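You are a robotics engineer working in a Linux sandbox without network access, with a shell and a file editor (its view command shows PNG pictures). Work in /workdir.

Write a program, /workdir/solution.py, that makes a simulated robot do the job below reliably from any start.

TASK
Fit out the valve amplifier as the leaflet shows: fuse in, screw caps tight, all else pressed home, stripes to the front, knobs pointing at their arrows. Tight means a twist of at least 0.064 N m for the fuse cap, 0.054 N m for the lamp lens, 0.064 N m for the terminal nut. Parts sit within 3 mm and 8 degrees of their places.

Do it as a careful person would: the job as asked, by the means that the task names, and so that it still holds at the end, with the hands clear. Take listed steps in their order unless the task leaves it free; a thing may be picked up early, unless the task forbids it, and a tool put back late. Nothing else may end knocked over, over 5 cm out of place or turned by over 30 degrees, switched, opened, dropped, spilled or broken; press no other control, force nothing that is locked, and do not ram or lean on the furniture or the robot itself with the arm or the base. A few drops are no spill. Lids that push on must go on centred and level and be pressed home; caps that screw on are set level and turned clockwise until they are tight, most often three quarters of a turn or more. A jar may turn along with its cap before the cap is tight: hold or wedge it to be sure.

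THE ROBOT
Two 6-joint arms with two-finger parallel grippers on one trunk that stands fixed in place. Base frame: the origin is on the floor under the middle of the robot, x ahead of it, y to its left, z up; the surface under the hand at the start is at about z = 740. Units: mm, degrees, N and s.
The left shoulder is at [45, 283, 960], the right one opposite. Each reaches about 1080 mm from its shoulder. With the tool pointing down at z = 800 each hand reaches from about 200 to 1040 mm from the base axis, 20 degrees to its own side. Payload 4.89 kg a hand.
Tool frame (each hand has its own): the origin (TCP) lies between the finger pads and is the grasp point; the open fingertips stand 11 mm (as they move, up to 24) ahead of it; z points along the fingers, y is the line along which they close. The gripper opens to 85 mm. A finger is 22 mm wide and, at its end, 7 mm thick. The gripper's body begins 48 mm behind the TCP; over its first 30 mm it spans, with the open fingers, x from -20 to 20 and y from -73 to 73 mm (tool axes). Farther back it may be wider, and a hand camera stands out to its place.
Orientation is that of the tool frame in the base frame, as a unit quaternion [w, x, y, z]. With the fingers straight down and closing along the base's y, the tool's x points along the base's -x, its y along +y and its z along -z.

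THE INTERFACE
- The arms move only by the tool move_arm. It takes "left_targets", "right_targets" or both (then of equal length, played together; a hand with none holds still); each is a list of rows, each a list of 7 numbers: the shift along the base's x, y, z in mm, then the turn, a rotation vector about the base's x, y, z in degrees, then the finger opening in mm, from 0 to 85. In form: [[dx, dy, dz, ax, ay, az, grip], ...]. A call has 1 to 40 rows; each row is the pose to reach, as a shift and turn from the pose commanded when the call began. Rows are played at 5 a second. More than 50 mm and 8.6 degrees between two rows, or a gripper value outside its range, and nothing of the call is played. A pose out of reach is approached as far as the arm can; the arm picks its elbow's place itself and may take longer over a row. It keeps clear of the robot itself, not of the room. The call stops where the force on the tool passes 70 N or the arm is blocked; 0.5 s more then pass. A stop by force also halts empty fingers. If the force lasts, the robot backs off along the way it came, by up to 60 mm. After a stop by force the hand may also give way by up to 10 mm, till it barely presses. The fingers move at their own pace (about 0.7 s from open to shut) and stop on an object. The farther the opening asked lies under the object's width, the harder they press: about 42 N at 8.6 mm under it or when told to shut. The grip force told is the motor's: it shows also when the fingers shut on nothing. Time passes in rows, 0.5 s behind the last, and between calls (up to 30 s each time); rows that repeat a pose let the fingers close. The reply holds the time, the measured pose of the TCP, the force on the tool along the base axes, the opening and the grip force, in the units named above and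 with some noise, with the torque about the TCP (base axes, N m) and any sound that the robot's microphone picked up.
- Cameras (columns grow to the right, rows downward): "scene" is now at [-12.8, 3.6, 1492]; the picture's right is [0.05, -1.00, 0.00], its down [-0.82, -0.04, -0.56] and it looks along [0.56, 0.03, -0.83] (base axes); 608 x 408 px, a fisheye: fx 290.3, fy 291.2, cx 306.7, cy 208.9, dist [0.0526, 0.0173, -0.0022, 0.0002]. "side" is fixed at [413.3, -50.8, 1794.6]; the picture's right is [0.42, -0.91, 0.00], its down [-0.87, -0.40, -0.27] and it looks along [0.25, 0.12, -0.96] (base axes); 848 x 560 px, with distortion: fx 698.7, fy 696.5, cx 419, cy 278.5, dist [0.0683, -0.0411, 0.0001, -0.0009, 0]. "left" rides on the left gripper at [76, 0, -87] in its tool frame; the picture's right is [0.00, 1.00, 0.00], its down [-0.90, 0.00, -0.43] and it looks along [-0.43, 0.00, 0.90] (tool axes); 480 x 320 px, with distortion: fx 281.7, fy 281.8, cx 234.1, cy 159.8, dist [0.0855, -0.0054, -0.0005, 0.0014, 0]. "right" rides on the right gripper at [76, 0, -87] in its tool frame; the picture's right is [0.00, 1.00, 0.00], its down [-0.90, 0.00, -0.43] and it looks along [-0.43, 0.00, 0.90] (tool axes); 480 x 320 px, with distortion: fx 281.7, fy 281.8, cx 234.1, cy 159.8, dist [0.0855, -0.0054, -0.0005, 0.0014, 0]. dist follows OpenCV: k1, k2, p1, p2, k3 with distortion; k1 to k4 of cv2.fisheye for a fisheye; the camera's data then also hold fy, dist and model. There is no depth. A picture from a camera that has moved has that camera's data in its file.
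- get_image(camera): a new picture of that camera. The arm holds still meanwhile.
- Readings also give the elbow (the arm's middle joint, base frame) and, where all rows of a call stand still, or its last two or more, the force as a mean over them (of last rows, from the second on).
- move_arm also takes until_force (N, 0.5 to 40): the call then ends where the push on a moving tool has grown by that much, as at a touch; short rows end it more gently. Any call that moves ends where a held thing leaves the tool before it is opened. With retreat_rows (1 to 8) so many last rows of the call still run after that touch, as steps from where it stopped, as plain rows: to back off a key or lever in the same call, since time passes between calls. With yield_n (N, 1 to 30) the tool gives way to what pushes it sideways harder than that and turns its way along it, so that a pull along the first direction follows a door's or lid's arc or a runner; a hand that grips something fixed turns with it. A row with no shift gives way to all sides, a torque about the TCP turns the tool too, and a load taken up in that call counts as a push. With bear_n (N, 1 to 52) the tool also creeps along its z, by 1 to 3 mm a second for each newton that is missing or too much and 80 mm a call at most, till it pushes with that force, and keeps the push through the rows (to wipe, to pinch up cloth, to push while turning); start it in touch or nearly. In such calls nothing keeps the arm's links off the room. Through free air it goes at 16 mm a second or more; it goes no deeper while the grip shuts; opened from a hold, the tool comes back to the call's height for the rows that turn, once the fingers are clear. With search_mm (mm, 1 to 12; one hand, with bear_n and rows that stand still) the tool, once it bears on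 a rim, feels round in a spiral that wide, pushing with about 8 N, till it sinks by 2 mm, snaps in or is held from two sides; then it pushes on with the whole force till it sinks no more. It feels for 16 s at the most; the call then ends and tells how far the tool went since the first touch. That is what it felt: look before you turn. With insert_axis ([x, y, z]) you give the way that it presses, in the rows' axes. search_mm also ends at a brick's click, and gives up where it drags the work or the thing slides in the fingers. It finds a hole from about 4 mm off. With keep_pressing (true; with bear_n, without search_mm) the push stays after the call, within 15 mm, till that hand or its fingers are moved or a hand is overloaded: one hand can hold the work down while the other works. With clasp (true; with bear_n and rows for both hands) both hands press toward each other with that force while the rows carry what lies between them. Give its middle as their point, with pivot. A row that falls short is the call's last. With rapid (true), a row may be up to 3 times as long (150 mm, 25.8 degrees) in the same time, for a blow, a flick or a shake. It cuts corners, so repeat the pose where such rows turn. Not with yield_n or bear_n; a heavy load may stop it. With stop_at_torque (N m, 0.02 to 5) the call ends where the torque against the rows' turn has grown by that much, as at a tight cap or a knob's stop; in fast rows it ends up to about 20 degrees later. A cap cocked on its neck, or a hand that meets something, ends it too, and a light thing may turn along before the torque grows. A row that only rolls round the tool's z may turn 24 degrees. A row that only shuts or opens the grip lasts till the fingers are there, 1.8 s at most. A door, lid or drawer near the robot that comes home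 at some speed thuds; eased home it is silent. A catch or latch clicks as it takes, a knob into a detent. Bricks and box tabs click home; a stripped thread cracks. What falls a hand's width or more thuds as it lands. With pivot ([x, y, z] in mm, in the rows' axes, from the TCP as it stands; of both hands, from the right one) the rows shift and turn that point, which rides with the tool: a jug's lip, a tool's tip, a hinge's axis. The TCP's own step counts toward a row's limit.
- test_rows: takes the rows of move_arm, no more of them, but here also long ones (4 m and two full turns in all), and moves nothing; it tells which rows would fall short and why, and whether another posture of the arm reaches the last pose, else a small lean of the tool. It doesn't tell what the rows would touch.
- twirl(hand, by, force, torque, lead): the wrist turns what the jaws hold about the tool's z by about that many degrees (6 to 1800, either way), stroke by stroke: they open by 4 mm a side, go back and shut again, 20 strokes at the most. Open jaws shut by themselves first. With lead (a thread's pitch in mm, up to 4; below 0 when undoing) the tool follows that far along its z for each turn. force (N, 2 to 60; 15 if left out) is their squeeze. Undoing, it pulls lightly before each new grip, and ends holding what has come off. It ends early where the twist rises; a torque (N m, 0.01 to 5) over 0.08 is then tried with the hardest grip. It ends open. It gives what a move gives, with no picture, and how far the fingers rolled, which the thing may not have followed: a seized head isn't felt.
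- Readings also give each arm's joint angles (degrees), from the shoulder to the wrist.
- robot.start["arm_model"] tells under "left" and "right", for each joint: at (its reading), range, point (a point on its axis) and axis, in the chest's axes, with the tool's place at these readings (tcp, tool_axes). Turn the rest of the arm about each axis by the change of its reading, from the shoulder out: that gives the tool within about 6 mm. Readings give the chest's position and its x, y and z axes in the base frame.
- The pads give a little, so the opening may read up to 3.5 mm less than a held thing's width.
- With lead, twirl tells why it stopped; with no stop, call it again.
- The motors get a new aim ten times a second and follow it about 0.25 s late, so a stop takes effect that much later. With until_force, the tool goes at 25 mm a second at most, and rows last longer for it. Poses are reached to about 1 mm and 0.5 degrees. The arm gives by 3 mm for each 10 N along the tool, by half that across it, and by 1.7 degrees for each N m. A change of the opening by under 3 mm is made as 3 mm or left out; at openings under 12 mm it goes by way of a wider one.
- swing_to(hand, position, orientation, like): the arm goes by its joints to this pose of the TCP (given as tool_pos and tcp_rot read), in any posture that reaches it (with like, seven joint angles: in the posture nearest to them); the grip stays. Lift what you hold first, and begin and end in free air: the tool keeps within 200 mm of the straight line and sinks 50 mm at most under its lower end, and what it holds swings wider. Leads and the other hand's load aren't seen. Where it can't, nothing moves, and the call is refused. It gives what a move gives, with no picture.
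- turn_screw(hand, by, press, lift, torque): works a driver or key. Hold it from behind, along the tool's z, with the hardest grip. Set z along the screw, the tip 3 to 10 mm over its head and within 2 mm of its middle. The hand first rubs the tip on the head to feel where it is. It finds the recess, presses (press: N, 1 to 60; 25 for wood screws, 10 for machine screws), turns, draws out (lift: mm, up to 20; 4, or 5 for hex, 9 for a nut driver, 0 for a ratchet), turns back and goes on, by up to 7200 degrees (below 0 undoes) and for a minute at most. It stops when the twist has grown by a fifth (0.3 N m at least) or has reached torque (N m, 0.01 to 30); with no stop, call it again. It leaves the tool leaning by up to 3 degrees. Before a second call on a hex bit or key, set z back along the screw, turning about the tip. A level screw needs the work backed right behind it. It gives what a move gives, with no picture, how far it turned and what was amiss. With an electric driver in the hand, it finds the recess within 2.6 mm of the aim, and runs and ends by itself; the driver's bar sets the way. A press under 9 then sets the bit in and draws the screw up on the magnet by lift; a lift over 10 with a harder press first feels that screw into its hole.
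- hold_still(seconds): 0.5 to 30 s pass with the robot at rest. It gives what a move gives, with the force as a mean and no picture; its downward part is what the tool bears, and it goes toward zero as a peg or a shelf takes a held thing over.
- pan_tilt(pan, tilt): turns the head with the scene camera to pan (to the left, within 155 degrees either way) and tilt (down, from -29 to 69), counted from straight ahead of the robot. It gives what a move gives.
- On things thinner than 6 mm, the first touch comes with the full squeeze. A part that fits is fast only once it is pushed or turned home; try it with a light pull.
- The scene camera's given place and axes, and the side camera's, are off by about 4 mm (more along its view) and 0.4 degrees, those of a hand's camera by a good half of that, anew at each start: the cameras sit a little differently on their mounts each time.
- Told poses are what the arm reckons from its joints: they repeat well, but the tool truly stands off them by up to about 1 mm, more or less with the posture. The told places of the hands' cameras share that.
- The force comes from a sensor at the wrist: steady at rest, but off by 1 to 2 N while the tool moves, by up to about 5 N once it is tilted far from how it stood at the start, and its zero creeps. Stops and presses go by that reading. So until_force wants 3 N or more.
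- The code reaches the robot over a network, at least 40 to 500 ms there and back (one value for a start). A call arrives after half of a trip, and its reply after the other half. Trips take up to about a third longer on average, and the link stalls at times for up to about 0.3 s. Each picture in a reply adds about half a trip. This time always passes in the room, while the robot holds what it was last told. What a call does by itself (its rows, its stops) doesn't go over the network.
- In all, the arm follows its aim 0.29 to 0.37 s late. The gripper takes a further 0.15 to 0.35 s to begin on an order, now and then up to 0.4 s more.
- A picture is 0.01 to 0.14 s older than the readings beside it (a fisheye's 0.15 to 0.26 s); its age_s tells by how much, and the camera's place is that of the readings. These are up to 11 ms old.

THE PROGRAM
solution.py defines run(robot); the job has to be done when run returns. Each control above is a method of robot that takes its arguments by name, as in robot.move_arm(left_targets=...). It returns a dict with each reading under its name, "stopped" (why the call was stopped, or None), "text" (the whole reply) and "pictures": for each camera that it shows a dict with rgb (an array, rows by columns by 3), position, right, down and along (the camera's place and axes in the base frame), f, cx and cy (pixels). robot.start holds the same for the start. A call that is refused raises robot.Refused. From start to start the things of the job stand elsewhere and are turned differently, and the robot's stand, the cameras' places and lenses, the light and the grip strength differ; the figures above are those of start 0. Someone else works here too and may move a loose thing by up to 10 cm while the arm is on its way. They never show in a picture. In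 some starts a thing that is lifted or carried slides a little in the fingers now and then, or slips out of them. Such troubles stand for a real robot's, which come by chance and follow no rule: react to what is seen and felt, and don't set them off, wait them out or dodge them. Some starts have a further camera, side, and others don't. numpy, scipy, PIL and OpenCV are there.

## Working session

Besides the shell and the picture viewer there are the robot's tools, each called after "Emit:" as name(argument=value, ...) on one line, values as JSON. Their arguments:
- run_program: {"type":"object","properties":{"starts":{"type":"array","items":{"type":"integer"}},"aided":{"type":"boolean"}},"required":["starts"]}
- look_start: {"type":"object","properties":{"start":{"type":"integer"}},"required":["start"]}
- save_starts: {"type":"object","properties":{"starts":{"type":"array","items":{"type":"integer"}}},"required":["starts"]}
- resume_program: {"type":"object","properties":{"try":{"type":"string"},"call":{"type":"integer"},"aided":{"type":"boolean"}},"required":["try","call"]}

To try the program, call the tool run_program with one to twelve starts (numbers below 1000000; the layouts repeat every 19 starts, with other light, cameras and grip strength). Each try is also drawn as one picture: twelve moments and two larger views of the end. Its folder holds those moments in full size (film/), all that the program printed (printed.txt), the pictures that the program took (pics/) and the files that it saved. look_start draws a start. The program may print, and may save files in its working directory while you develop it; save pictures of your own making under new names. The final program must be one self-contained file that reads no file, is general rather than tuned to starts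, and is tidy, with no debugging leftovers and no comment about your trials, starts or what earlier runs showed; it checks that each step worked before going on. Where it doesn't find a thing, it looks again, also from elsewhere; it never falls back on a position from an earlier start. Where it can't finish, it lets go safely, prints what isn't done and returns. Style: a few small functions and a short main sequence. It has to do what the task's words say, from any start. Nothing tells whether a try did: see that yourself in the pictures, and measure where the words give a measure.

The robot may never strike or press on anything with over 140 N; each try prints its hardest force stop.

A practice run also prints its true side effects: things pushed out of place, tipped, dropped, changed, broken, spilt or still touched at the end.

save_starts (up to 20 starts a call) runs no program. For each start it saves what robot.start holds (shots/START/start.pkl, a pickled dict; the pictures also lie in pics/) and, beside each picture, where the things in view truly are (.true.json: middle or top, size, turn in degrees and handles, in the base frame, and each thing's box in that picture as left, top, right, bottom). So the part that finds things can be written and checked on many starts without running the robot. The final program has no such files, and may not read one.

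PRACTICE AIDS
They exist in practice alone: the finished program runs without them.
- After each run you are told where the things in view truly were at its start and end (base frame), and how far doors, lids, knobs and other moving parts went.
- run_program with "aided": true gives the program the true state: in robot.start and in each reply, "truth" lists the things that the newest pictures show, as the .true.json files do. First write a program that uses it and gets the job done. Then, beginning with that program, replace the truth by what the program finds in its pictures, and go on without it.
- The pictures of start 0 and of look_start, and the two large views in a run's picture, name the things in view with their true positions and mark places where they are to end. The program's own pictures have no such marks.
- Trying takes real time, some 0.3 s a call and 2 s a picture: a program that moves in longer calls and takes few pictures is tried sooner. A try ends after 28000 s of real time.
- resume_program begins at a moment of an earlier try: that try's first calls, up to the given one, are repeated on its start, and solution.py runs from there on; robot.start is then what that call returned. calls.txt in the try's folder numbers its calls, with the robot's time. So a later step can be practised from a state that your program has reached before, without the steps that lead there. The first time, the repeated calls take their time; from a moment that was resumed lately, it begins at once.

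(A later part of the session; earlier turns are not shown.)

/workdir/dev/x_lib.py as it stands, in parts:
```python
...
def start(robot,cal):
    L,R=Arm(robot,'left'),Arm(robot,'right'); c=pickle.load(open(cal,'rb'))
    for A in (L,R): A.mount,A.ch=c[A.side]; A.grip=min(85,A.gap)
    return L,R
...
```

Emit:
run_program(starts=[200,201,202,203,204,205,206,207,208,209], aided=false)

```text
start 200: the program ran to its end; ended at 2573 s after 929 calls; force stops 0; side effects: none; picture: runs/040_start200/film.png
truly, at the start (base frame, mm): amplifier chassis middle [640.0, -55.0, 793.0], turned -90.0 degrees; cartridge fuse middle [495.0, 234.0, 760.0], turned 90.0 degrees; output valve middle [705.0, 166.0, 807.0], turned 90.0 degrees; output valve middle [705.0, 234.0, 807.0], turned 90.0 degrees; rectifier valve middle [635.0, 166.0, 796.0], turned 90.0 degrees; driver valve middle [495.0, 166.0, 780.0], turned 90.0 degrees; driver valve middle [565.0, 166.0, 780.0], turned 90.0 degrees; filter capacitor middle [459.0, -7.0, 754.0], turned -151.0 degrees; filter capacitor middle [490.0, 71.0, 754.0], turned -44.0 degrees; screening can middle [457.0, -132.0, 755.0], turned -174.0 degrees; screening can middle [495.0, -249.0, 755.0], turned -139.0 degrees; pointer knob middle [713.0, -278.0, 748.0], turned -84.0 degrees; pointer knob middle [667.0, -287.0, 748.0], turned -93.0 degrees; pointer knob middle [556.0, -255.0, 748.0], turned -88.0 degrees; fuse cap middle [498.0, -374.0, 749.0], turned 80.0 degrees; lamp lens middle [766.0, -165.0, 749.0], turned -67.0 degrees
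truly, at the end (base frame, mm): amplifier chassis middle [640.0, -55.0, 793.0], turned -90.0 degrees; cartridge fuse middle [578.0, 73.0, 808.0], turned 105.0 degrees; output valve middle [637.0, 33.0, 837.0], turned 90.0 degrees; output valve middle [637.0, -143.0, 837.0], turned 90.0 degrees; rectifier valve middle [698.0, -55.0, 826.0], turned 90.0 degrees; driver valve middle [637.0, -26.0, 810.0], turned 0.0 degrees; driver valve middle [637.0, -84.0, 810.0], turned 90.0 degrees; filter capacitor middle [698.0, -7.0, 812.0], turned 90.0 degrees; filter capacitor middle [698.0, -103.0, 812.0], turned 90.0 degrees; screening can middle [637.0, -26.0, 819.0], turned -104.0 degrees; screening can middle [637.0, -84.0, 819.0], turned -120.0 degrees; pointer knob middle [578.0, -97.0, 801.0], turned -89.0 degrees; pointer knob middle [578.0, -55.0, 801.0], turned -90.0 degrees; pointer knob middle [578.0, -13.0, 801.0], turned -91.0 degrees; fuse cap middle [578.0, 73.0, 815.0], turned -149.0 degrees; lamp lens middle [578.0, 32.0, 803.0], turned -66.0 degrees
The amplifier is fitted out.

start 201: the program ran to its end; ended at 2277 s after 871 calls; force stops 0; side effects: none; picture: runs/040_start201/film.png
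truly, at the start (base frame, mm): amplifier chassis middle [708.0, -57.0, 793.0], turned -92.0 degrees; cartridge fuse middle [545.0, 234.0, 760.0], turned 90.0 degrees; output valve middle [755.0, 166.0, 807.0], turned 90.0 degrees; output valve middle [755.0, 234.0, 807.0], turned 90.0 degrees; rectifier valve middle [685.0, 166.0, 796.0], turned 90.0 degrees; driver valve middle [545.0, 166.0, 780.0], turned 90.0 degrees; driver valve middle [615.0, 166.0, 780.0], turned 90.0 degrees; filter capacitor middle [504.0, 27.0, 754.0], turned 126.0 degrees; filter capacitor middle [462.0, 165.0, 754.0], turned -169.0 degrees; screening can middle [544.0, -190.0, 755.0], turned 58.0 degrees; screening can middle [779.0, -300.0, 755.0], turned 140.0 degrees; pointer knob middle [708.0, -279.0, 748.0], turned -73.0 degrees; pointer knob middle [577.0, -321.0, 748.0], turned -129.0 degrees; pointer knob middle [691.0, -328.0, 748.0], turned -83.0 degrees; fuse cap middle [632.0, -314.0, 753.0], turned -104.0 degrees; lamp lens middle [506.0, -49.0, 749.0], turned -107.0 degrees
truly, at the end (base frame, mm): amplifier chassis middle [708.0, -57.0, 793.0], turned -92.0 degrees; cartridge fuse middle [651.0, 74.0, 808.0], turned -77.0 degrees; output valve middle [708.0, 31.0, 837.0], turned 88.0 degrees; output valve middle [702.0, -145.0, 837.0], turned 88.0 degrees; rectifier valve middle [766.0, -59.0, 826.0], turned 88.0 degrees; driver valve middle [706.0, -27.0, 810.0], turned 88.0 degrees; driver valve middle [704.0, -86.0, 810.0], turned 178.0 degrees; filter capacitor middle [764.0, -107.0, 812.0], turned 88.0 degrees; filter capacitor middle [768.0, -11.0, 812.0], turned 88.0 degrees; screening can middle [706.0, -28.0, 819.0], turned 162.0 degrees; screening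 can middle [704.0, -86.0, 819.0], turned -91.0 degrees; pointer knob middle [644.0, -96.0, 801.0], turned -92.0 degrees; pointer knob middle [647.0, -12.0, 801.0], turned -92.0 degrees; pointer knob middle [646.0, -54.0, 801.0], turned -92.0 degrees; fuse cap middle [651.0, 74.0, 815.0], turned -59.0 degrees; lamp lens middle [649.0, 33.0, 803.0], turned -16.0 degrees
Looking again: the capacitor left the fingers.
The amplifier is fitted out.

start 202: the program ran to its end; ended at 2327 s after 791 calls; force stops 0; side effects: none; picture: runs/040_start202/film.png
truly, at the start (base frame, mm): amplifier chassis middle [685.0, 72.0, 793.0], turned -91.0 degrees; cartridge fuse middle [545.0, 334.0, 760.0], turned 90.0 degrees; output valve middle [755.0, 266.0, 807.0], turned 90.0 degrees; output valve middle [755.0, 334.0, 807.0], turned 90.0 degrees; rectifier valve middle [685.0, 266.0, 796.0], turned 90.0 degrees; driver valve middle [545.0, 266.0, 780.0], turned 90.0 degrees; driver valve middle [615.0, 266.0, 780.0], turned 90.0 degrees; filter capacitor middle [521.0, 16.0, 754.0], turned 82.0 degrees; filter capacitor middle [456.0, 139.0, 753.0], turned 97.0 degrees; screening can middle [525.0, -92.0, 755.0], turned -99.0 degrees; screening can middle [764.0, -154.0, 755.0], turned -36.0 degrees; pointer knob middle [559.0, -179.0, 748.0], turned -82.0 degrees; pointer knob middle [695.0, -201.0, 748.0], turned -86.0 degrees; pointer knob middle [630.0, -189.0, 748.0], turned 25.0 degrees; fuse cap middle [690.0, -241.0, 753.0], turned -84.0 degrees; lamp lens middle [563.0, -292.0, 749.0], turned -81.0 degrees
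truly, at the end (base frame, mm): amplifier chassis middle [685.0, 72.0, 793.0], turned -91.0 degrees; cartridge fuse middle [626.0, 201.0, 808.0], turned -1.0 degrees; output valve middle [681.0, -16.0, 837.0], turned 89.0 degrees; output valve middle [684.0, 160.0, 837.0], turned 89.0 degrees; rectifier valve middle [743.0, 71.0, 826.0], turned 89.0 degrees; driver valve middle [683.0, 101.0, 810.0], turned 179.0 degrees; driver valve middle [682.0, 43.0, 810.0], turned 89.0 degrees; filter capacitor middle [742.0, 23.0, 812.0], turned 89.0 degrees; filter capacitor middle [744.0, 119.0, 812.0], turned 89.0 degrees; screening can middle [683.0, 101.0, 819.0], turned 135.0 degrees; screening can middle [681.0, 43.0, 819.0], turned 120.0 degrees; pointer knob middle [624.0, 115.0, 801.0], turned -90.0 degrees; pointer knob middle [622.0, 31.0, 801.0], turned -90.0 degrees; pointer knob middle [623.0, 73.0, 801.0], turned -92.0 degrees; fuse cap middle [626.0, 201.0, 815.0], turned 36.0 degrees; lamp lens middle [625.0, 160.0, 803.0], turned -77.0 degrees
The amplifier is fitted out.

start 203: the program ran to its end; ended at 2031 s after 806 calls; force stops 0; side effects: none; picture: runs/040_start203/film.png
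truly, at the start (base frame, mm): amplifier chassis middle [740.0, 45.0, 793.0], turned -90.0 degrees; cartridge fuse middle [629.0, 325.0, 760.0], turned 91.0 degrees; output valve middle [839.0, 259.0, 807.0], turned 91.0 degrees; output valve middle [839.0, 327.0, 807.0], turned 91.0 degrees; rectifier valve middle [769.0, 258.0, 796.0], turned 91.0 degrees; driver valve middle [630.0, 257.0, 780.0], turned 91.0 degrees; driver valve middle [699.0, 258.0, 780.0], turned 91.0 degrees; filter capacitor middle [557.0, 135.0, 754.0], turned -102.0 degrees; filter capacitor middle [542.0, 311.0, 754.0], turned 122.0 degrees; screening can middle [624.0, -171.0, 755.0], turned -98.0 degrees; screening can middle [570.0, 43.0, 755.0], turned 143.0 degrees; pointer knob middle [743.0, -184.0, 748.0], turned -159.0 degrees; pointer knob middle [747.0, -231.0, 748.0], turned -83.0 degrees; pointer knob middle [578.0, -111.0, 748.0], turned -93.0 degrees; fuse cap middle [757.0, -141.0, 753.0], turned -121.0 degrees; lamp lens middle [802.0, -165.0, 749.0], turned -85.0 degrees
truly, at the end (base frame, mm): amplifier chassis middle [740.0, 45.0, 793.0], turned -90.0 degrees; cartridge fuse middle [678.0, 173.0, 808.0], turned -104.0 degrees; output valve middle [737.0, -43.0, 837.0], turned 90.0 degrees; output valve middle [737.0, 133.0, 837.0], turned 90.0 degrees; rectifier valve middle [799.0, 45.0, 826.0], turned 90.0 degrees; driver valve middle [737.0, 74.0, 810.0], turned 180.0 degrees; driver valve middle [737.0, 16.0, 810.0], turned 90.0 degrees; filter capacitor middle [798.0, -3.0, 812.0], turned 90.0 degrees; filter capacitor middle [798.0, 93.0, 812.0], turned 90.0 degrees; screening can middle [737.0, 16.0, 819.0], turned 104.0 degrees; screening can middle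 [737.0, 74.0, 819.0], turned -121.0 degrees; pointer knob middle [678.0, 45.0, 801.0], turned -91.0 degrees; pointer knob middle [678.0, 3.0, 801.0], turned -90.0 degrees; pointer knob middle [678.0, 87.0, 801.0], turned -90.0 degrees; fuse cap middle [678.0, 173.0, 815.0], turned -102.0 degrees; lamp lens middle [678.0, 132.0, 803.0], turned -38.0 degrees
The amplifier is fitted out.

start 204: the program ran to its end; ended at 2026 s after 801 calls; force stops 0; side effects: none; picture: runs/040_start204/film.png
truly, at the start (base frame, mm): amplifier chassis middle [711.0, 57.0, 793.0], turned 99.0 degrees; cartridge fuse middle [545.0, 334.0, 760.0], turned 90.0 degrees; output valve middle [755.0, 266.0, 807.0], turned 90.0 degrees; output valve middle [755.0, 334.0, 807.0], turned 90.0 degrees; rectifier valve middle [685.0, 266.0, 796.0], turned 90.0 degrees; driver valve middle [545.0, 266.0, 780.0], turned 90.0 degrees; driver valve middle [615.0, 266.0, 780.0], turned 90.0 degrees; filter capacitor middle [479.0, 98.0, 754.0], turned 22.0 degrees; filter capacitor middle [491.0, 234.0, 754.0], turned 24.0 degrees; screening can middle [618.0, -324.0, 755.0], turned -136.0 degrees; screening can middle [524.0, -133.0, 755.0], turned -123.0 degrees; pointer knob middle [809.0, -150.0, 748.0], turned -101.0 degrees; pointer knob middle [672.0, -196.0, 748.0], turned 175.0 degrees; pointer knob middle [676.0, -138.0, 748.0], turned -85.0 degrees; fuse cap middle [499.0, -227.0, 753.0], turned -63.0 degrees; lamp lens middle [526.0, -19.0, 749.0], turned -78.0 degrees
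truly, at the end (base frame, mm): amplifier chassis middle [711.0, 57.0, 793.0], turned 99.0 degrees; cartridge fuse middle [792.0, -59.0, 808.0], turned 55.0 degrees; output valve middle [700.0, 145.0, 837.0], turned -81.0 degrees; output valve middle [728.0, -29.0, 837.0], turned -81.0 degrees; rectifier valve middle [654.0, 48.0, 826.0], turned -81.0 degrees; driver valve middle [719.0, 29.0, 810.0], turned -81.0 degrees; driver valve middle [709.0, 86.0, 810.0], turned 99.0 degrees; filter capacitor middle [662.0, 1.0, 812.0], turned -81.0 degrees; filter capacitor middle [646.0, 95.0, 812.0], turned -81.0 degrees; screening can middle [709.0, 86.0, 819.0], turned -124.0 degrees; screening can middle [719.0, 29.0, 819.0], turned 56.0 degrees; pointer knob middle [765.0, 109.0, 801.0], turned 99.0 degrees; pointer knob middle [779.0, 26.0, 801.0], turned 99.0 degrees; pointer knob middle [772.0, 67.0, 801.0], turned 101.0 degrees; fuse cap middle [793.0, -59.0, 815.0], turned -5.0 degrees; lamp lens middle [786.0, -18.0, 803.0], turned -6.0 degrees
The amplifier is fitted out.

start 205: the program ran to its end; ended at 2437 s after 953 calls; force stops 0; side effects: none; picture: runs/040_start205/film.png
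truly, at the start (base frame, mm): amplifier chassis middle [618.0, -34.0, 793.0], turned -2.0 degrees; cartridge fuse middle [495.0, 234.0, 760.0], turned 90.0 degrees; output valve middle [705.0, 166.0, 807.0], turned 90.0 degrees; output valve middle [705.0, 234.0, 807.0], turned 90.0 degrees; rectifier valve middle [635.0, 166.0, 796.0], turned 90.0 degrees; driver valve middle [495.0, 166.0, 780.0], turned 90.0 degrees; driver valve middle [565.0, 166.0, 780.0], turned 90.0 degrees; filter capacitor middle [687.0, 100.0, 754.0], turned -120.0 degrees; filter capacitor middle [436.0, 177.0, 754.0], turned 175.0 degrees; screening can middle [588.0, -174.0, 755.0], turned -4.0 degrees; screening can middle [541.0, -420.0, 755.0], turned -3.0 degrees; pointer knob middle [723.0, -187.0, 748.0], turned -153.0 degrees; pointer knob middle [747.0, -250.0, 748.0], turned -23.0 degrees; pointer knob middle [577.0, -225.0, 748.0], turned -99.0 degrees; fuse cap middle [510.0, -318.0, 749.0], turned -160.0 degrees; lamp lens middle [621.0, -315.0, 749.0], turned -96.0 degrees
truly, at the end (base frame, mm): amplifier chassis middle [618.0, -34.0, 793.0], turned -2.0 degrees; cartridge fuse middle [487.0, -91.0, 808.0], turned -32.0 degrees; output valve middle [530.0, -33.0, 837.0], turned 178.0 degrees; output valve middle [706.0, -40.0, 837.0], turned 178.0 degrees; rectifier valve middle [620.0, 24.0, 826.0], turned 178.0 degrees; driver valve middle [589.0, -36.0, 810.0], turned 178.0 degrees; driver valve middle [647.0, -38.0, 810.0], turned 178.0 degrees; filter capacitor middle [668.0, 23.0, 812.0], turned 178.0 degrees; filter capacitor middle [572.0, 27.0, 812.0], turned 178.0 degrees; screening can middle [647.0, -38.0, 819.0], turned -15.0 degrees; screening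 can middle [589.0, -36.0, 819.0], turned 179.0 degrees; pointer knob middle [616.0, -96.0, 801.0], turned -3.0 degrees; pointer knob middle [658.0, -97.0, 801.0], turned 0.0 degrees; pointer knob middle [574.0, -94.0, 801.0], turned 0.0 degrees; fuse cap middle [488.0, -91.0, 815.0], turned 121.0 degrees; lamp lens middle [529.0, -93.0, 803.0], turned -10.0 degrees
Looking again: the red nut is not where it was seen.
The amplifier is fitted out.

start 206: the program ran to its end; ended at 3035 s after 1605 calls; force stops 0; side effects: va filter0 on the floor; picture: runs/040_start206/film.png
truly, at the start (base frame, mm): amplifier chassis middle [777.0, 58.0, 793.0], turned 96.0 degrees; cartridge fuse middle [595.0, 334.0, 760.0], turned 90.0 degrees; output valve middle [805.0, 266.0, 807.0], turned 90.0 degrees; output valve middle [805.0, 334.0, 807.0], turned 90.0 degrees; rectifier valve middle [735.0, 266.0, 796.0], turned 90.0 degrees; driver valve middle [595.0, 266.0, 780.0], turned 90.0 degrees; driver valve middle [665.0, 266.0, 780.0], turned 90.0 degrees; filter capacitor middle [573.0, 4.0, 754.0], turned 27.0 degrees; filter capacitor middle [933.0, 330.0, 754.0], turned -141.0 degrees; screening can middle [591.0, -238.0, 755.0], turned -54.0 degrees; screening can middle [920.0, -228.0, 755.0], turned -4.0 degrees; pointer knob middle [728.0, -186.0, 748.0], turned -73.0 degrees; pointer knob middle [842.0, -238.0, 748.0], turned -80.0 degrees; pointer knob middle [560.0, -144.0, 748.0], turned -57.0 degrees; fuse cap middle [738.0, -130.0, 753.0], turned -121.0 degrees; lamp lens middle [632.0, 83.0, 749.0], turned 122.0 degrees
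truly, at the end (base frame, mm): amplifier chassis middle [777.0, 58.0, 793.0], turned 96.0 degrees; cartridge fuse middle [851.0, -63.0, 808.0], turned 21.0 degrees; output valve middle [805.0, 266.0, 807.0], turned 90.0 degrees; output valve middle [805.0, 334.0, 807.0], turned 90.0 degrees; rectifier valve middle [735.0, 266.0, 796.0], turned 90.0 degrees; driver valve middle [595.0, 266.0, 780.0], turned 90.0 degrees; driver valve middle [665.0, 266.0, 780.0], turned 90.0 degrees; filter capacitor middle [346.0, 213.0, 14.0], turned -102.0 degrees; filter capacitor middle [724.0, 5.0, 812.0], turned -84.0 degrees; screening can middle [591.0, -238.0, 755.0], turned -54.0 degrees; screening can middle [920.0, -228.0, 755.0], turned -4.0 degrees; pointer knob middle [839.0, 64.0, 801.0], turned 96.0 degrees; pointer knob middle [835.0, 106.0, 801.0], turned 96.0 degrees; pointer knob middle [843.0, 22.0, 801.0], turned 96.0 degrees; fuse cap middle [851.0, -63.0, 815.0], turned -22.0 degrees; lamp lens middle [847.0, -23.0, 803.0], turned -3.0 degrees
Looking again: the capacitor left the fingers.
Looking again: no capacitor is to be seen.
Looking again: no capacitor is to be seen.
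Looking again: no capacitor is to be seen.
Looking again: no capacitor is to be seen.
Looking again: no capacitor is to be seen.
Looking again: no capacitor is to be seen.
Looking again: no capacitor is to be seen.
Looking again: no capacitor is to be seen.
Looking again: no capacitor is to be seen.
Looking again: no capacitor is to be seen.
Looking again: no capacitor is to be seen.
Looking again: no capacitor is to be seen.
Looking again: no capacitor is to be seen.
Looking again: no capacitor is to be seen.
Looking again: no capacitor is to be seen.
Looking again: no capacitor is to be seen.
Looking again: no capacitor is to be seen.
Looking again: no capacitor is to be seen.
Looking again: no capacitor is to be seen.
Not done: capacitor, driver valve, driver valve, screening can, screening can, rectifier, output valve, output valve

start 207: the program ran to its end; ended at 2098 s after 781 calls; force stops 0; side effects: none; picture: runs/040_start207/film.png
truly, at the start (base frame, mm): amplifier chassis middle [740.0, -5.0, 793.0], turned -90.0 degrees; cartridge fuse middle [595.0, 284.0, 760.0], turned 90.0 degrees; output valve middle [805.0, 216.0, 807.0], turned 90.0 degrees; output valve middle [805.0, 284.0, 807.0], turned 90.0 degrees; rectifier valve middle [735.0, 216.0, 796.0], turned 90.0 degrees; driver valve middle [595.0, 216.0, 780.0], turned 90.0 degrees; driver valve middle [665.0, 216.0, 780.0], turned 90.0 degrees; filter capacitor middle [531.0, 112.0, 754.0], turned -169.0 degrees; filter capacitor middle [545.0, 9.0, 754.0], turned -41.0 degrees; screening can middle [572.0, -428.0, 755.0], turned -98.0 degrees; screening can middle [537.0, -218.0, 755.0], turned 131.0 degrees; pointer knob middle [718.0, -196.0, 748.0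], turned -92.0 degrees; pointer knob middle [825.0, -234.0, 748.0], turned -70.0 degrees; pointer knob middle [661.0, -221.0, 748.0], turned -114.0 degrees; fuse cap middle [600.0, -231.0, 753.0], turned -97.0 degrees; lamp lens middle [692.0, -270.0, 749.0], turned 180.0 degrees
truly, at the end (base frame, mm): amplifier chassis middle [740.0, -5.0, 793.0], turned -90.0 degrees; cartridge fuse middle [678.0, 123.0, 808.0], turned 105.0 degrees; output valve middle [737.0, -93.0, 837.0], turned 90.0 degrees; output valve middle [737.0, 83.0, 837.0], turned 90.0 degrees; rectifier valve middle [798.0, -5.0, 826.0], turned 90.0 degrees; driver valve middle [737.0, 24.0, 810.0], turned -90.0 degrees; driver valve middle [737.0, -34.0, 810.0], turned 0.0 degrees; filter capacitor middle [798.0, 43.0, 812.0], turned 90.0 degrees; filter capacitor middle [798.0, -53.0, 812.0], turned 90.0 degrees; screening can middle [737.0, -34.0, 819.0], turned -104.0 degrees; screening can middle [737.0, 24.0, 819.0], turned 179.0 degrees; pointer knob middle [678.0, -5.0, 801.0], turned -89.0 degrees; pointer knob middle [678.0, -47.0, 801.0], turned -88.0 degrees; pointer knob middle [678.0, 37.0, 801.0], turned -89.0 degrees; fuse cap middle [678.0, 123.0, 815.0], turned -65.0 degrees; lamp lens middle [678.0, 82.0, 803.0], turned 167.0 degrees
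The amplifier is fitted out.

start 208: the program ran to its end; ended at 2196 s after 790 calls; force stops 0; side effects: none; picture: runs/040_start208/film.png
truly, at the start (base frame, mm): amplifier chassis middle [744.0, 53.0, 793.0], turned 8.0 degrees; cartridge fuse middle [645.0, 284.0, 760.0], turned 90.0 degrees; output valve middle [855.0, 216.0, 807.0], turned 90.0 degrees; output valve middle [855.0, 284.0, 807.0], turned 90.0 degrees; rectifier valve middle [785.0, 216.0, 796.0], turned 90.0 degrees; driver valve middle [645.0, 216.0, 780.0], turned 90.0 degrees; driver valve middle [715.0, 216.0, 780.0], turned 90.0 degrees; filter capacitor middle [785.0, 284.0, 781.0], turned 90.0 degrees; filter capacitor middle [561.0, 218.0, 754.0], turned 99.0 degrees; screening can middle [654.0, -173.0, 755.0], turned 68.0 degrees; screening can middle [785.0, -130.0, 755.0], turned -107.0 degrees; pointer knob middle [905.0, -224.0, 748.0], turned -88.0 degrees; pointer knob middle [776.0, -247.0, 748.0], turned -73.0 degrees; pointer knob middle [702.0, -243.0, 748.0], turned -77.0 degrees; fuse cap middle [801.0, -191.0, 753.0], turned -65.0 degrees; lamp lens middle [863.0, -187.0, 749.0], turned -88.0 degrees
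truly, at the end (base frame, mm): amplifier chassis middle [744.0, 53.0, 793.0], turned 8.0 degrees; cartridge fuse middle [626.0, -26.0, 808.0], turned -67.0 degrees; output valve middle [832.0, 62.0, 837.0], turned -172.0 degrees; output valve middle [658.0, 38.0, 837.0], turned -172.0 degrees; rectifier valve middle [736.0, 110.0, 826.0], turned -172.0 degrees; driver valve middle [716.0, 46.0, 810.0], turned 98.0 degrees; driver valve middle [773.0, 54.0, 810.0], turned 98.0 degrees; filter capacitor middle [688.0, 104.0, 812.0], turned -172.0 degrees; filter capacitor middle [784.0, 117.0, 812.0], turned -172.0 degrees; screening can middle [716.0, 46.0, 819.0], turned -129.0 degrees; screening can middle [773.0, 54.0, 819.0], turned -156.0 degrees; pointer knob middle [794.0, -3.0, 801.0], turned 10.0 degrees; pointer knob middle [753.0, -8.0, 801.0], turned 8.0 degrees; pointer knob middle [711.0, -14.0, 801.0], turned 8.0 degrees; fuse cap middle [626.0, -26.0, 815.0], turned 37.0 degrees; lamp lens middle [666.0, -21.0, 803.0], turned -18.0 degrees
The amplifier is fitted out.

start 209: the program ran to its end; ended at 2415 s after 988 calls; force stops 0; side effects: none; picture: runs/040_start209/film.png
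truly, at the start (base frame, mm): amplifier chassis middle [644.0, 51.0, 793.0], turned -106.0 degrees; cartridge fuse middle [595.0, 334.0, 760.0], turned 90.0 degrees; output valve middle [805.0, 266.0, 807.0], turned 90.0 degrees; output valve middle [805.0, 334.0, 807.0], turned 90.0 degrees; rectifier valve middle [735.0, 266.0, 796.0], turned 90.0 degrees; driver valve middle [595.0, 266.0, 780.0], turned 90.0 degrees; driver valve middle [665.0, 266.0, 780.0], turned 90.0 degrees; filter capacitor middle [807.0, 73.0, 754.0], turned 50.0 degrees; filter capacitor middle [506.0, 273.0, 754.0], turned 125.0 degrees; screening can middle [923.0, -148.0, 755.0], turned 147.0 degrees; screening can middle [606.0, -193.0, 755.0], turned -46.0 degrees; pointer knob middle [803.0, -140.0, 748.0], turned 160.0 degrees; pointer knob middle [691.0, -284.0, 748.0], turned -111.0 degrees; pointer knob middle [804.0, -208.0, 748.0], turned -62.0 degrees; fuse cap middle [751.0, -163.0, 753.0], turned -111.0 degrees; lamp lens middle [831.0, -46.0, 749.0], turned 180.0 degrees
truly, at the end (base frame, mm): amplifier chassis middle [644.0, 51.0, 793.0], turned -106.0 degrees; cartridge fuse middle [620.0, 191.0, 808.0], turned 44.0 degrees; output valve middle [666.0, 136.0, 837.0], turned 74.0 degrees; output valve middle [616.0, -33.0, 837.0], turned 74.0 degrees; rectifier valve middle [700.0, 35.0, 826.0], turned 74.0 degrees; driver valve middle [649.0, 80.0, 810.0], turned 74.0 degrees; driver valve middle [633.0, 24.0, 810.0], turned 74.0 degrees; filter capacitor middle [686.0, -11.0, 812.0], turned 74.0 degrees; filter capacitor middle [713.0, 81.0, 812.0], turned 74.0 degrees; screening can middle [633.0, 24.0, 819.0], turned -57.0 degrees; screening can middle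 [649.0, 80.0, 819.0], turned -107.0 degrees; pointer knob middle [584.0, 68.0, 801.0], turned -107.0 degrees; pointer knob middle [596.0, 109.0, 801.0], turned -107.0 degrees; pointer knob middle [573.0, 28.0, 801.0], turned -106.0 degrees; fuse cap middle [620.0, 191.0, 815.0], turned -5.0 degrees; lamp lens middle [609.0, 152.0, 803.0], turned -103.0 degrees
Looking again: the capacitor is not where it was seen.
The amplifier is fitted out.
```

View /workdir/runs/040_start206/film.png

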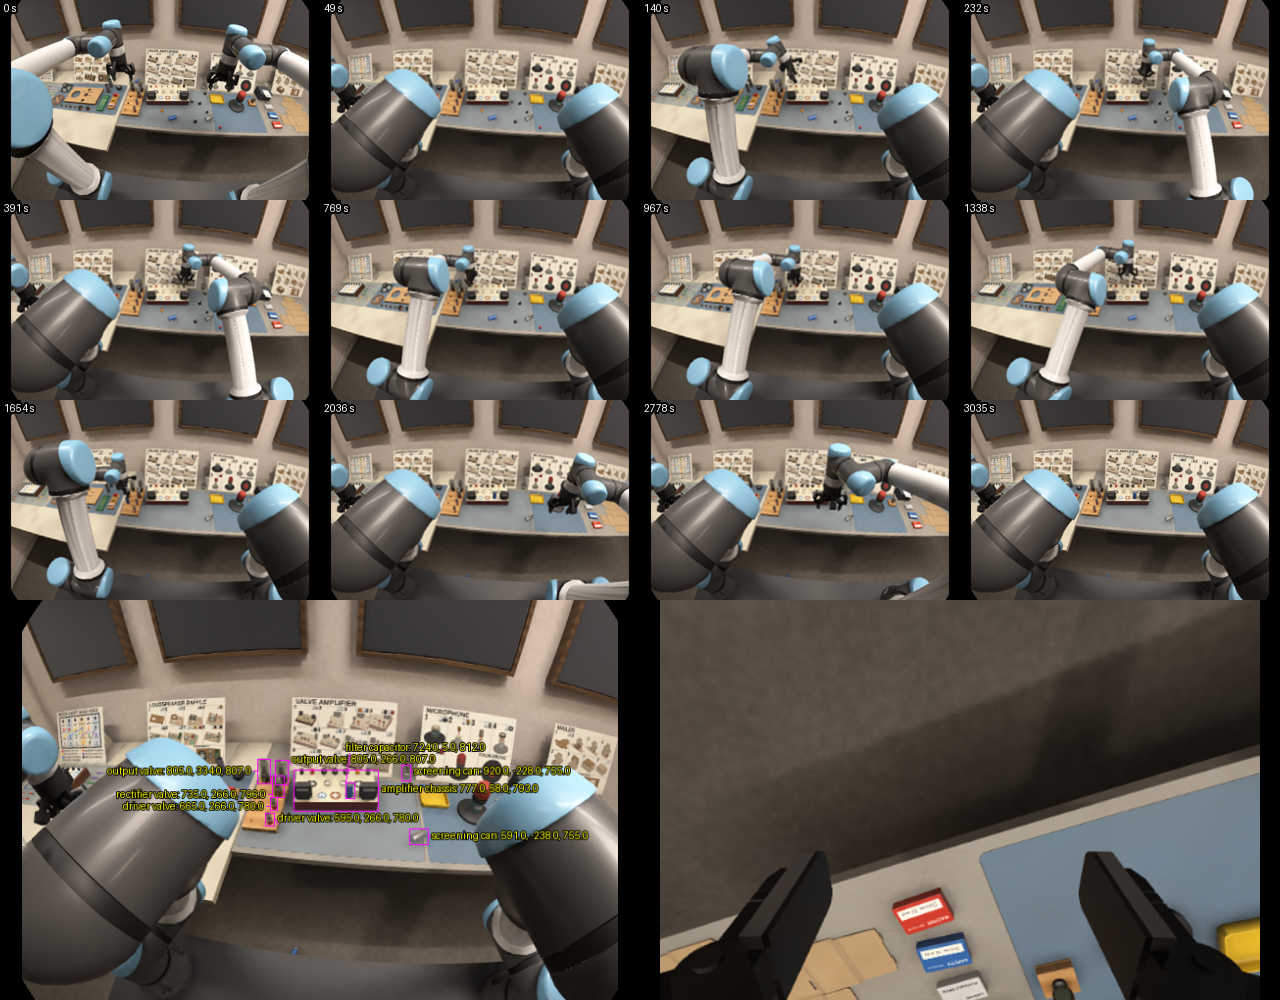

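```bash
cd /workdir/runs/040_start206; ls; ls film | head -20; wc calls.txt; grep -n -i -E "left the|slip|thud|fell|lands" calls.txt | head; head -c 1500 calls.txt
```

```text
calls.txt
film
film.png
pics
printed.txt
solution.py
00_0s.png
01_49s.png
02_140s.png
03_232s.png
04_391s.png
05_769s.png
06_967s.png
07_1338s.png
08_1654s.png
09_2036s.png
10_2778s.png
11_3035s.png
 1605  6420 35676 calls.txt
1 3.5 s move_arm
2 7.2 s move_arm
3 9.6 s move_arm
4 9.6 s get_image
5 11.2 s move_arm
6 11.3 s get_image
7 12.8 s move_arm
8 12.9 s get_image
9 14.4 s move_arm
10 14.5 s get_image
11 16.5 s move_arm
12 16.5 s get_image
13 18.1 s move_arm
14 18.1 s get_image
15 19.7 s move_arm
16 19.7 s get_image
17 21.3 s move_arm
18 21.4 s get_image
19 24.5 s move_arm
20 24.6 s get_image
21 26.7 s move_arm
22 26.8 s get_image
23 31.6 s move_arm
24 32.9 s move_arm
25 32.9 s get_image
26 35.9 s move_arm
27 36.0 s get_image
28 37.3 s move_arm
29 37.4 s get_image
30 38.7 s move_arm
31 38.8 s get_image
32 40.1 s move_arm
33 40.2 s get_image
34 41.6 s move_arm
35 41.6 s get_image
36 43.0 s move_arm
37 43.0 s get_image
38 44.4 s move_arm
39 44.4 s get_image
40 45.8 s move_arm
41 45.8 s get_image
42 48.6 s move_arm
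43 50.9 s move_arm
44 51.0 s get_image
45 52.6 s move_arm
46 52.6 s get_image
47 54.2 s move_arm
48 54.2 s get_image
49 56.0 s move_arm
50 56.0 s get_image
51 58.0 s move_arm
52 58.9 s move_arm
53 59.0 s get_image
54 60.6 s move_arm
55 60.6 s get_image
56 62.2 s move_arm
57 62.2 s get_image
58 63.8 s move_arm
59 63.8 s get_image
60 67.0 s move_arm
61 67.1 s get_image
62 70.2 s move_arm
63 70.2 s get_image
64 75.9 s move_arm
65 77.3 s move_arm
66 77.3 s get_image
67 80.3 s move_arm
68 80.3 s get_image
69 81.7 s move_arm
70 81.7 s get_image
71 83.1 s move_arm
72 83.2 s get_image
73 84.5 s move_arm
74 84.6 s get_image
75 86.0 s move_arm
76 86.0 s get_image
77 87.4 s move_arm
78 87.4 s get_i
```

```bash
cd /workdir/runs/040_start206; awk '$2>1500 && $2<1700' calls.txt | tr '\n' ';' | cut -c1-3500; echo; ls pics | wc -l; ls pics | sed -n 1,6p; cat /workdir/dev/z_dev.py; cat /workdir/dev/t73.py
```

```text
539 1501.9 s move_arm;540 1503.7 s move_arm;541 1503.8 s get_image;542 1505.3 s move_arm;543 1505.4 s get_image;544 1506.9 s move_arm;545 1507.0 s get_image;546 1508.6 s move_arm;547 1508.6 s get_image;548 1510.6 s move_arm;549 1511.5 s move_arm;550 1511.6 s get_image;551 1513.2 s move_arm;552 1513.3 s get_image;553 1514.9 s move_arm;554 1514.9 s get_image;555 1516.5 s move_arm;556 1516.5 s get_image;557 1519.7 s move_arm;558 1519.7 s get_image;559 1521.9 s move_arm;560 1522.0 s get_image;561 1526.7 s move_arm;562 1528.1 s move_arm;563 1528.1 s get_image;564 1538.7 s move_arm;565 1539.8 s move_arm;566 1544.8 s move_arm;567 1545.8 s move_arm;568 1547.3 s move_arm;569 1547.4 s get_image;570 1549.2 s move_arm;571 1553.5 s move_arm;572 1554.4 s move_arm;573 1556.0 s move_arm;574 1556.0 s get_image;575 1570.8 s move_arm;576 1572.5 s move_arm;577 1572.5 s get_image;578 1574.9 s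 move_arm;579 1576.6 s move_arm;580 1578.2 s move_arm;581 1580.1 s move_arm;582 1584.0 s move_arm;583 1585.5 s move_arm;584 1588.1 s move_arm;585 1589.9 s move_arm;586 1592.8 s move_arm;587 1595.0 s move_arm;588 1596.9 s move_arm;589 1596.9 s get_image;590 1602.3 s move_arm;591 1603.7 s move_arm;592 1603.7 s get_image;593 1608.0 s move_arm;594 1612.7 s move_arm;595 1614.0 s move_arm;596 1614.1 s get_image;597 1615.1 s move_arm;598 1617.8 s move_arm;599 1619.4 s move_arm;600 1620.9 s move_arm;601 1622.4 s move_arm;602 1626.2 s move_arm;603 1627.3 s move_arm;604 1628.2 s move_arm;605 1629.2 s move_arm;606 1632.9 s move_arm;607 1634.0 s move_arm;608 1636.4 s move_arm;609 1638.1 s move_arm;610 1641.8 s move_arm;611 1643.1 s move_arm;612 1645.0 s move_arm;613 1645.0 s get_image;614 1647.3 s move_arm;615 1648.3 s move_arm;616 1648.3 s get_image;617 1650.9 s move_arm;618 1653.0 s move_arm;619 1653.1 s get_image;620 1654.1 s move_arm;621 1657.0 s move_arm;622 1658.8 s move_arm;623 1661.0 s move_arm;624 1662.6 s move_arm;625 1667.3 s move_arm;626 1670.7 s move_arm;627 1671.8 s move_arm;628 1671.8 s get_image;629 1672.8 s move_arm;630 1676.9 s move_arm;631 1680.9 s move_arm;632 1682.5 s move_arm;633 1683.8 s move_arm;634 1686.0 s move_arm;635 1687.1 s move_arm;636 1691.8 s move_arm;637 1692.9 s move_arm;638 1695.2 s move_arm;639 1696.2 s move_arm;

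1022
000_left.json
000_left.png
000_right.json
000_right.png
000_scene.json
000_scene.png


# ================================================================ DEV ONLY
import pickle, json, os, sys, time, traceback, functools
np.set_printoptions(precision=1, suppress=True, linewidth=200)
CFG = json.load(open('/workdir/dev/cfg.json'))
LOG = open('log.txt', 'w'); META = open('views.pkl', 'wb')
class D: n = 0; t = 0; depth = 0; truth = []; bench = None; troubles = 0; T0 = time.time(); tag = ''
def log(*a): print(f'{D.n:4d} {D.t:6.0f} ' + ' ' * D.depth, *a, file=LOG, flush=True)
NAMES = {'knob': 'pointer knob', 'capacitor': 'filter capacitor', 'fuse': 'cartridge fuse', 'rectifier': 'rectifier valve'}
def centre(p): return carry(p.place, UP * (p.kind.height - p.kind.pins) / 2)
def vs(p):
    name = NAMES.get(p.kind.name, p.kind.name)
    ts = [t for t in D.truth if t['name'] == name or ('nut' in name and 'nut' in t['name'])]
    s = f"{p.kind.name} {centre(p)} {'L%.0f' % bearing(p.place[:3, 2]) if p.lies else 'S%.0f' % bearing(p.place[:3, 0])} q{p.quality:.2f}"
    if ts:
        t = min(ts, key=lambda t: np.linalg.norm(t['centre'] - centre(p)))
        s += f" | err {centre(p) - t['centre']} " + (f"yaw {t['yaw']:.0f}" if p.lies else f"dyaw {wrap(bearing(p.place[:3, 0]) - 90 - t['yaw']):.0f}") + f" tilt {t['tilt']}"
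    return s
class Proxy:
    def __init__(s, r): s.r = r; s.start = r.start; s.Refused = r.Refused
    def __getattr__(s, k):
        f = getattr(s.r, k)
        def g(**o):
            r = f(**o); D.n += 1; D.t = r.get('t', D.t)
            if k == 'get_image': D.truth = r.get('truth', []); p = dict(r['pictures'][o['camera']]); p['jpg'] = cv2.imencode('.jpg', p.pop('rgb'), [cv2.IMWRITE_JPEG_QUALITY, 98, cv2.IMWRITE_JPEG_SAMPLING_FACTOR, cv2.IMWRITE_JPEG_SAMPLING_FACTOR_444])[1]; D.pic = p
            if r.get('heard'): log('heard', r['heard'])
            if k == 'twirl': log('twirl', r[o['hand'] + '_contact_force'], r.get('fingers rolled'), r.get('strokes'), (r['stopped'] or '')[:80], r[o['hand'] + '_tool_pos'], r[o['hand'] + '_joint angles'][-1])
            elif 'stop_at_torque' in o: s_ = [k for k in o if 'targ' in k][0][:-7]; log('sweep', r[s_ + 'tool_pos'], r[s_ + 'contact_force'], r[s_ + 'moment'], r[s_ + 'joint angles'][-1], (r['stopped'] or '')[:90])
            elif 'search_mm' in o: log('search', [k for k in o if 'targ' in k][0][:1], r[[k for k in o if 'targ' in k][0][:-7] + 'tool_pos'], r[[k for k in o if 'targ' in k][0][:-7] + 'contact_force'], (r['stopped'] or '').split(':')[-1].split(';')[0], [v for k, v in r.items() if 'went' in k])
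            elif r.get('stopped') and 'until_force' not in o: log('STOP', r['stopped'][:200])
            D.last = r
            return r
        return g
def watch(owner, name, before=None, after=None):
    f = getattr(owner, name) if owner else globals()[name]
    @functools.wraps(f)
    def g(*a, **o):
        if before: log(name, before(*a, **o)); D.depth += 1
        old, D.tag = D.tag, name if not owner else D.tag
        try: r = f(*a, **o)
        finally: D.depth -= bool(before); D.tag = old
        if after:
            s = after(r, *a, **o)
            if s is not None: log(name, '->', s)
        return r
    setattr(owner, name, g) if owner else globals().__setitem__(name, g)
def dump(p): return p.kind.name, p.place.copy()
def _look(v, arm):
    b = D.bench
    pickle.dump(dict(n=D.n, pic=D.pic, side=arm.side, tool=arm.tool, gap=arm.gap, mount=arm.mount, tag=D.tag, truth=D.truth, chassis=b.chassis, rack=b.rack,
                     loose=[dump(p) for p in b.loose], fitted=[SEATS.index(s) for s in b.fitted], load=arm.load and dump(arm.load)), META); META.flush()
def _fill(b, seat):
    D.bench = b
    st = dict(n=D.n, chassis=b.chassis, rack=b.rack, cloud=b.cloud, area=b.area.points, loose=[(*dump(p), p.keyed) for p in b.loose], fitted=[SEATS.index(s) for s in b.fitted],
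              arms=[(a.mount, a.grip) for a in b.arms], active=b.active and b.arms.index(b.active))
    pickle.dump(st, open(f'state{D.n}.pkl', 'wb'))
    return f'=========== {SEATS.index(seat)} {seat.kind.name} real {time.time() - D.T0:.0f} cpu {time.process_time():.0f}'
def _let(b):
    D.troubles += 1; e = sys.exc_info()[1]
    log('TROUBLE', e, [f'{f.name}' for f in traceback.extract_tb(e.__traceback__) if f.name != 'g'])
    log('last reply:', D.last['text'][:300].replace('\n', ' '))
    if D.troubles > CFG.get('troubles', 3): raise SystemExit
    return ''
def _chassis(r, b, v, c):
    t = [t for t in D.truth if 'chassis' in t['name']]
    return f"{(r - b.chassis)[:3, 3]} {wrap(bearing(r[:3, 0]) - bearing(b.chassis[:3, 0])):.1f} q{D.fit[1]:.2f} n{D.fit[2]}" + (f" err {r[:2, 3] - t[0]['centre'][:2]}" if t else '') + ' HELD ' + vs(v.arm.load) + f' gap {v.arm.gap}'
def _init(r, b, robot): D.bench = b
watch(Bench, '__init__', None, _init)
watch(Arm, 'look', None, _look)
watch(None, 'fit', None, lambda r, *a, **o: setattr(D, 'fit', r))
watch(Bench, 'survey', lambda b: '', lambda r, b: f"chassis {b.chassis[:2, 3]} {bearing(b.chassis[:3, 0]):.1f} rack {b.rack[:2, 3]} {bearing(b.rack[:3, 0]):.1f} cloud {len(b.cloud)} " + '; '.join(f"{p.kind.name} {p.middle[0]:.0f},{p.middle[1]:.0f}{'L' * int(p.lies)} {p.score:.2f}*{p.quality:.2f}" for p in b.loose if p.score).replace('screening ', ''))
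watch(Bench, 'merit', None, lambda r, b, p, v, s: f'{p.kind.name} {p.middle} {p.lies} {r:.3f}' if r > .035 else None)
watch(None, 'fill', _fill)
watch(None, 'let_go', _let)
watch(Part, 'refit', None, lambda r, p, *a, **o: f'{vs(p)} n{r}' if D.tag in ('locate', 'inspect') else None)
watch(None, 'locate'); watch(None, 'find_mark', lambda *a: ''); watch(None, 'find_bottom', lambda *a: '', lambda r, b, p: vs(p))
watch(Part, 'mark_in', None, lambda r, *a: f'{r[0]:.2f} {r[1]:.1f}')
watch(Part, 'pattern', None, lambda r, *a: f'{r}'[:5])
watch(None, 'refit_chassis', None, _chassis)
watch(None, 'is_home', None, lambda r, b, p, s: f'{r} ' + vs(p))
watch(None, 'take_hold', lambda b, p, m: f'{m.arm.side} {m.pick} w{m.width:.0f} o{m.opening:.0f} c{m.cost:.1f} to {m.target[:3, 3]}')
watch(None, 'set_down', lambda b, a, p: f'{a.stance_for(p)}')
watch(None, 'install', lambda *a: '')
watch(None, 'has_slid', None, lambda r, a, v: ('SLID ' + vs(a.load)) if r else None)
watch(None, 'roll_out', lambda b, p: vs(p))
watch(Arm, 'sink', None, lambda r, a, l, f, *x: f"{r:.1f} F{f} {a.stance} {D.last[a.side + '_contact_force']}")
watch(None, 'press', lambda *a: ''); watch(None, 'inspect', lambda *a: '')
_play = Arm.follow; D.forces = []
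def play(a, *x, **o):
    r = _play(a, *x, **o); D.forces = D.forces[-2:] + [a.force]; return r
Arm.follow = play
watch(Arm, 'is_caught', None, lambda r, a: f'{r} {(D.forces[1] - D.forces[0]) @ a.tool[:3, 1]:.1f} {D.forces[0]} {D.forces[1]}')
_run = run
def run(robot):
    if CFG.get('state'):
        st = pickle.load(open(CFG['state'], 'rb')); K = {s.kind.name: s.kind for s in SEATS}; real = Bench.survey; D.n = st['n']
        def once(b):
            Bench.survey = real
            b.chassis, b.rack, b.cloud, b.area = st['chassis'], st['rack'], st['cloud'], Delaunay(st['area']); b.clutter = Clutter(b.cloud)
            b.loose = [Part(K[k], p, kd) for k, p, kd in st['loose']]; b.fitted = [SEATS[i] for i in st['fitted']]
            for a, (m, g) in zip(b.arms, st['arms']): a.mount, a.grip = m, g
            b.active = None if st['active'] is None else b.arms[st['active']]
        Bench.survey = once
    if CFG.get('seats'): SEATS[:] = [SEATS[i] for i in CFG['seats']]
    try: _run(Proxy(robot))
    except SystemExit: print('dev stop')
    except Exception: log(traceback.format_exc()); print(traceback.format_exc()[-400:])
    log(f'END real {time.time() - D.T0:.0f} cpu {time.process_time():.0f}')
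def _fake(r, b):
    for p, t in zip([p for p in b.loose if p.kind is DRIVER], CFG.pop('turn', ())): p.place = p.place @ upright(0, t)
watch(Bench, 'survey', None, _fake)
import glob,re,collections,numpy as np
R=[]
for f in sorted(glob.glob('/workdir/runs/0[2-9]*/log.txt')):
    name=f.split('/')[-2]
    if int(name[:3])<27: continue
    L=[l for l in open(f) if 'merit' not in l]; lies=False; pick=None
    for i,l in enumerate(L):
        m=re.search(r'take_hold .*?(left|right) \[(.*?)\]',l)
        if m: pick=np.array(m[2].split(),float); arm=m[1]
        m=re.search(r'refit -> ([a-z ]+) \[(.*?)\] ([SL]).*err \[(.*?)\]',l)
        if m: kind,lies,err=m[1],m[3]=='L',np.array(m[4].split(),float)
        m=re.search(r' set_down \[(.*?)\]',l)
        if m and 'let_go' not in L[i-1] and lies and pick is not None:
            put=np.array(m[1].split(),float); nxt=''.join(L[i+1:i+3]); slip='left the fingers' in nxt
            h=np.radians(pick[3]); e=(err[0]*np.cos(h)+err[1]*np.sin(h),-err[0]*np.sin(h)+err[1]*np.cos(h))
            R.append((kind,pick[4],put[4],slip,name,np.hypot(*(put-pick)[:2]),e,arm,l.split()[1]))
            if slip:
                lr=[x for x in L[i+1:i+5] if 'STOP' in x]
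                print(name,kind,arm,pick,put,np.round(e,1),lr[0][14:45] if lr else '')
c=collections.Counter((r[0],r[1],r[2].round()) for r in R); s=collections.Counter((r[0],r[1],r[2].round()) for r in R if r[3])
for k in sorted(c):
    if c[k]>2 or s[k]: print(k[0],k[1],k[2],c[k],s[k])
```

```bash
cd /workdir/runs/040_start206; awk '$2>1380 && $2<1500' calls.txt | tr '\n' ';' | cut -c1-3500; echo; ls pics | grep png | tr '\n' ' ' | cut -c1-2500; cat pics/$(ls pics | grep json | sed -n 30p)
```

```text
472 1383.2 s move_arm;473 1384.5 s move_arm;474 1385.8 s move_arm;475 1387.2 s move_arm;476 1390.7 s move_arm;477 1394.0 s move_arm;478 1395.8 s move_arm;479 1396.9 s move_arm;480 1398.5 s move_arm;481 1403.3 s move_arm;482 1405.4 s move_arm;483 1407.2 s move_arm;484 1412.0 s move_arm;485 1413.3 s move_arm;486 1414.7 s move_arm;487 1419.2 s move_arm;488 1420.3 s move_arm;489 1421.8 s move_arm;490 1422.8 s move_arm;491 1423.9 s move_arm;492 1423.9 s get_image;493 1426.0 s move_arm;494 1430.0 s move_arm;495 1431.5 s move_arm;496 1431.5 s get_image;497 1437.0 s move_arm;498 1438.3 s move_arm;499 1439.3 s move_arm;500 1439.3 s get_image;501 1446.0 s move_arm;502 1447.1 s move_arm;503 1447.2 s get_image;504 1450.6 s move_arm;505 1452.4 s move_arm;506 1453.9 s move_arm;507 1455.6 s move_arm;508 1457.8 s move_arm;509 1460.3 s move_arm;510 1461.3 s move_arm;511 1465.6 s move_arm;512 1468.0 s move_arm;513 1469.1 s move_arm;514 1469.1 s get_image;515 1470.7 s move_arm;516 1470.8 s get_image;517 1472.3 s move_arm;518 1472.4 s get_image;519 1473.9 s move_arm;520 1474.0 s get_image;521 1476.0 s move_arm;522 1476.0 s get_image;523 1477.6 s move_arm;524 1477.6 s get_image;525 1479.2 s move_arm;526 1479.2 s get_image;527 1480.8 s move_arm;528 1480.9 s get_image;529 1484.1 s move_arm;530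 1484.2 s get_image;531 1486.5 s move_arm;532 1486.5 s get_image;533 1491.3 s move_arm;534 1492.7 s move_arm;535 1492.7 s get_image;536 1497.5 s move_arm;537 1498.6 s move_arm;538 1499.5 s move_arm;

000_left.png 000_right.png 000_scene.png 000_side.png 005_left.png 007_left.png 010_left.png 012_left.png 014_left.png 017_left.png 019_left.png 021_left.png 024_left.png 026_left.png 030_left.png 032_left.png 035_left.png 037_left.png 039_left.png 041_left.png 044_left.png 046_left.png 048_left.png 052_right.png 054_right.png 057_right.png 059_right.png 062_right.png 065_right.png 067_right.png 069_right.png 072_right.png 074_right.png 078_right.png 080_right.png 083_right.png 085_right.png 087_right.png 089_right.png 092_right.png 094_right.png 096_right.png 1002_right.png 1004_right.png 1006_right.png 1008_right.png 1010_right.png 1012_right.png 1015_right.png 1017_right.png 1019_right.png 101_right.png 1021_right.png 1024_right.png 1032_left.png 1034_left.png 1036_left.png 1038_left.png 1040_left.png 1042_left.png 1044_left.png 1046_left.png 1048_left.png 1050_left.png 1053_left.png 1057_right.png 1059_right.png 1061_right.png 1063_right.png 1065_right.png 1067_right.png 1069_right.png 106_right.png 1071_right.png 1074_right.png 1076_right.png 1079_right.png 1084_left.png 1086_left.png 1088_left.png 108_right.png 1090_left.png 1092_left.png 1094_left.png 1097_left.png 1099_left.png 1101_left.png 1103_left.png 1106_left.png 1110_right.png 1113_right.png 1115_right.png 1118_right.png 1120_right.png 1122_right.png 1124_right.png 1126_right.png 1129_right.png 1131_right.png 1134_right.png 1139_left.png 1141_left.png 1143_left.png 1145_left.png 1147_left.png 1149_left.png 114_right.png 1151_left.png 1153_left.png 1155_left.png 1157_left.png 1160_left.png 1164_right.png 1166_right.png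 1168_right.png 1170_right.png 1172_right.png 1174_right.png 1176_right.png 1178_right.png 1181_right.png 1183_right.png 1186_right.png 1192_left.png 1194_left.png 1196_left.png 1198_left.png 119_right.png 1200_left.png 1202_left.png 1205_left.png 1207_left.png 1209_left.png 1211_left.png 1214_left.png 1219_right.png 1221_right.png 1223_right.png 1225_right.png 1227_right.png 1229_right.png 1231_right.png 1233_right.png 1235_right.png 1237_right.png 123_right.png 1240_right.png 1245_left.png 1247_left.png 1249_left.png 1251_left.png 1253_left.png 1255_left.png 1257_left.png 1259_left.png 1261_left.png 1263_left.png 1266_left.png 1270_right.png 1272_right.png 1274_right.png 1276_right.png 1278_right.png 1280_right.png 1282_right.png 1285_right.png 1288_right.png 1290_right.png 1293_right.png 1299_left.png 1301_left.png 1304_left.png 1306_left.png 1308_left.png 1310_left.png 1312_
{"position": [554.1, -313.1, 1096.9], "right": [-0.0039, 1.0, 0.0011], "down": [0.9029, 0.003, 0.4298], "along": [0.4298, 0.0026, -0.9029], "f": 281.7, "cx": 234.1, "cy": 159.8, "fy": 281.8, "dist": [0.0855, -0.0054, -0.0005, 0.0014, 0], "model": "radial", "age_s": 0.046}
```

```bash
cd /workdir; cat > solution.py <<'E'
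def run(robot):
    print(robot.start["text"][:1200])
E
```

```text
(no output)
```

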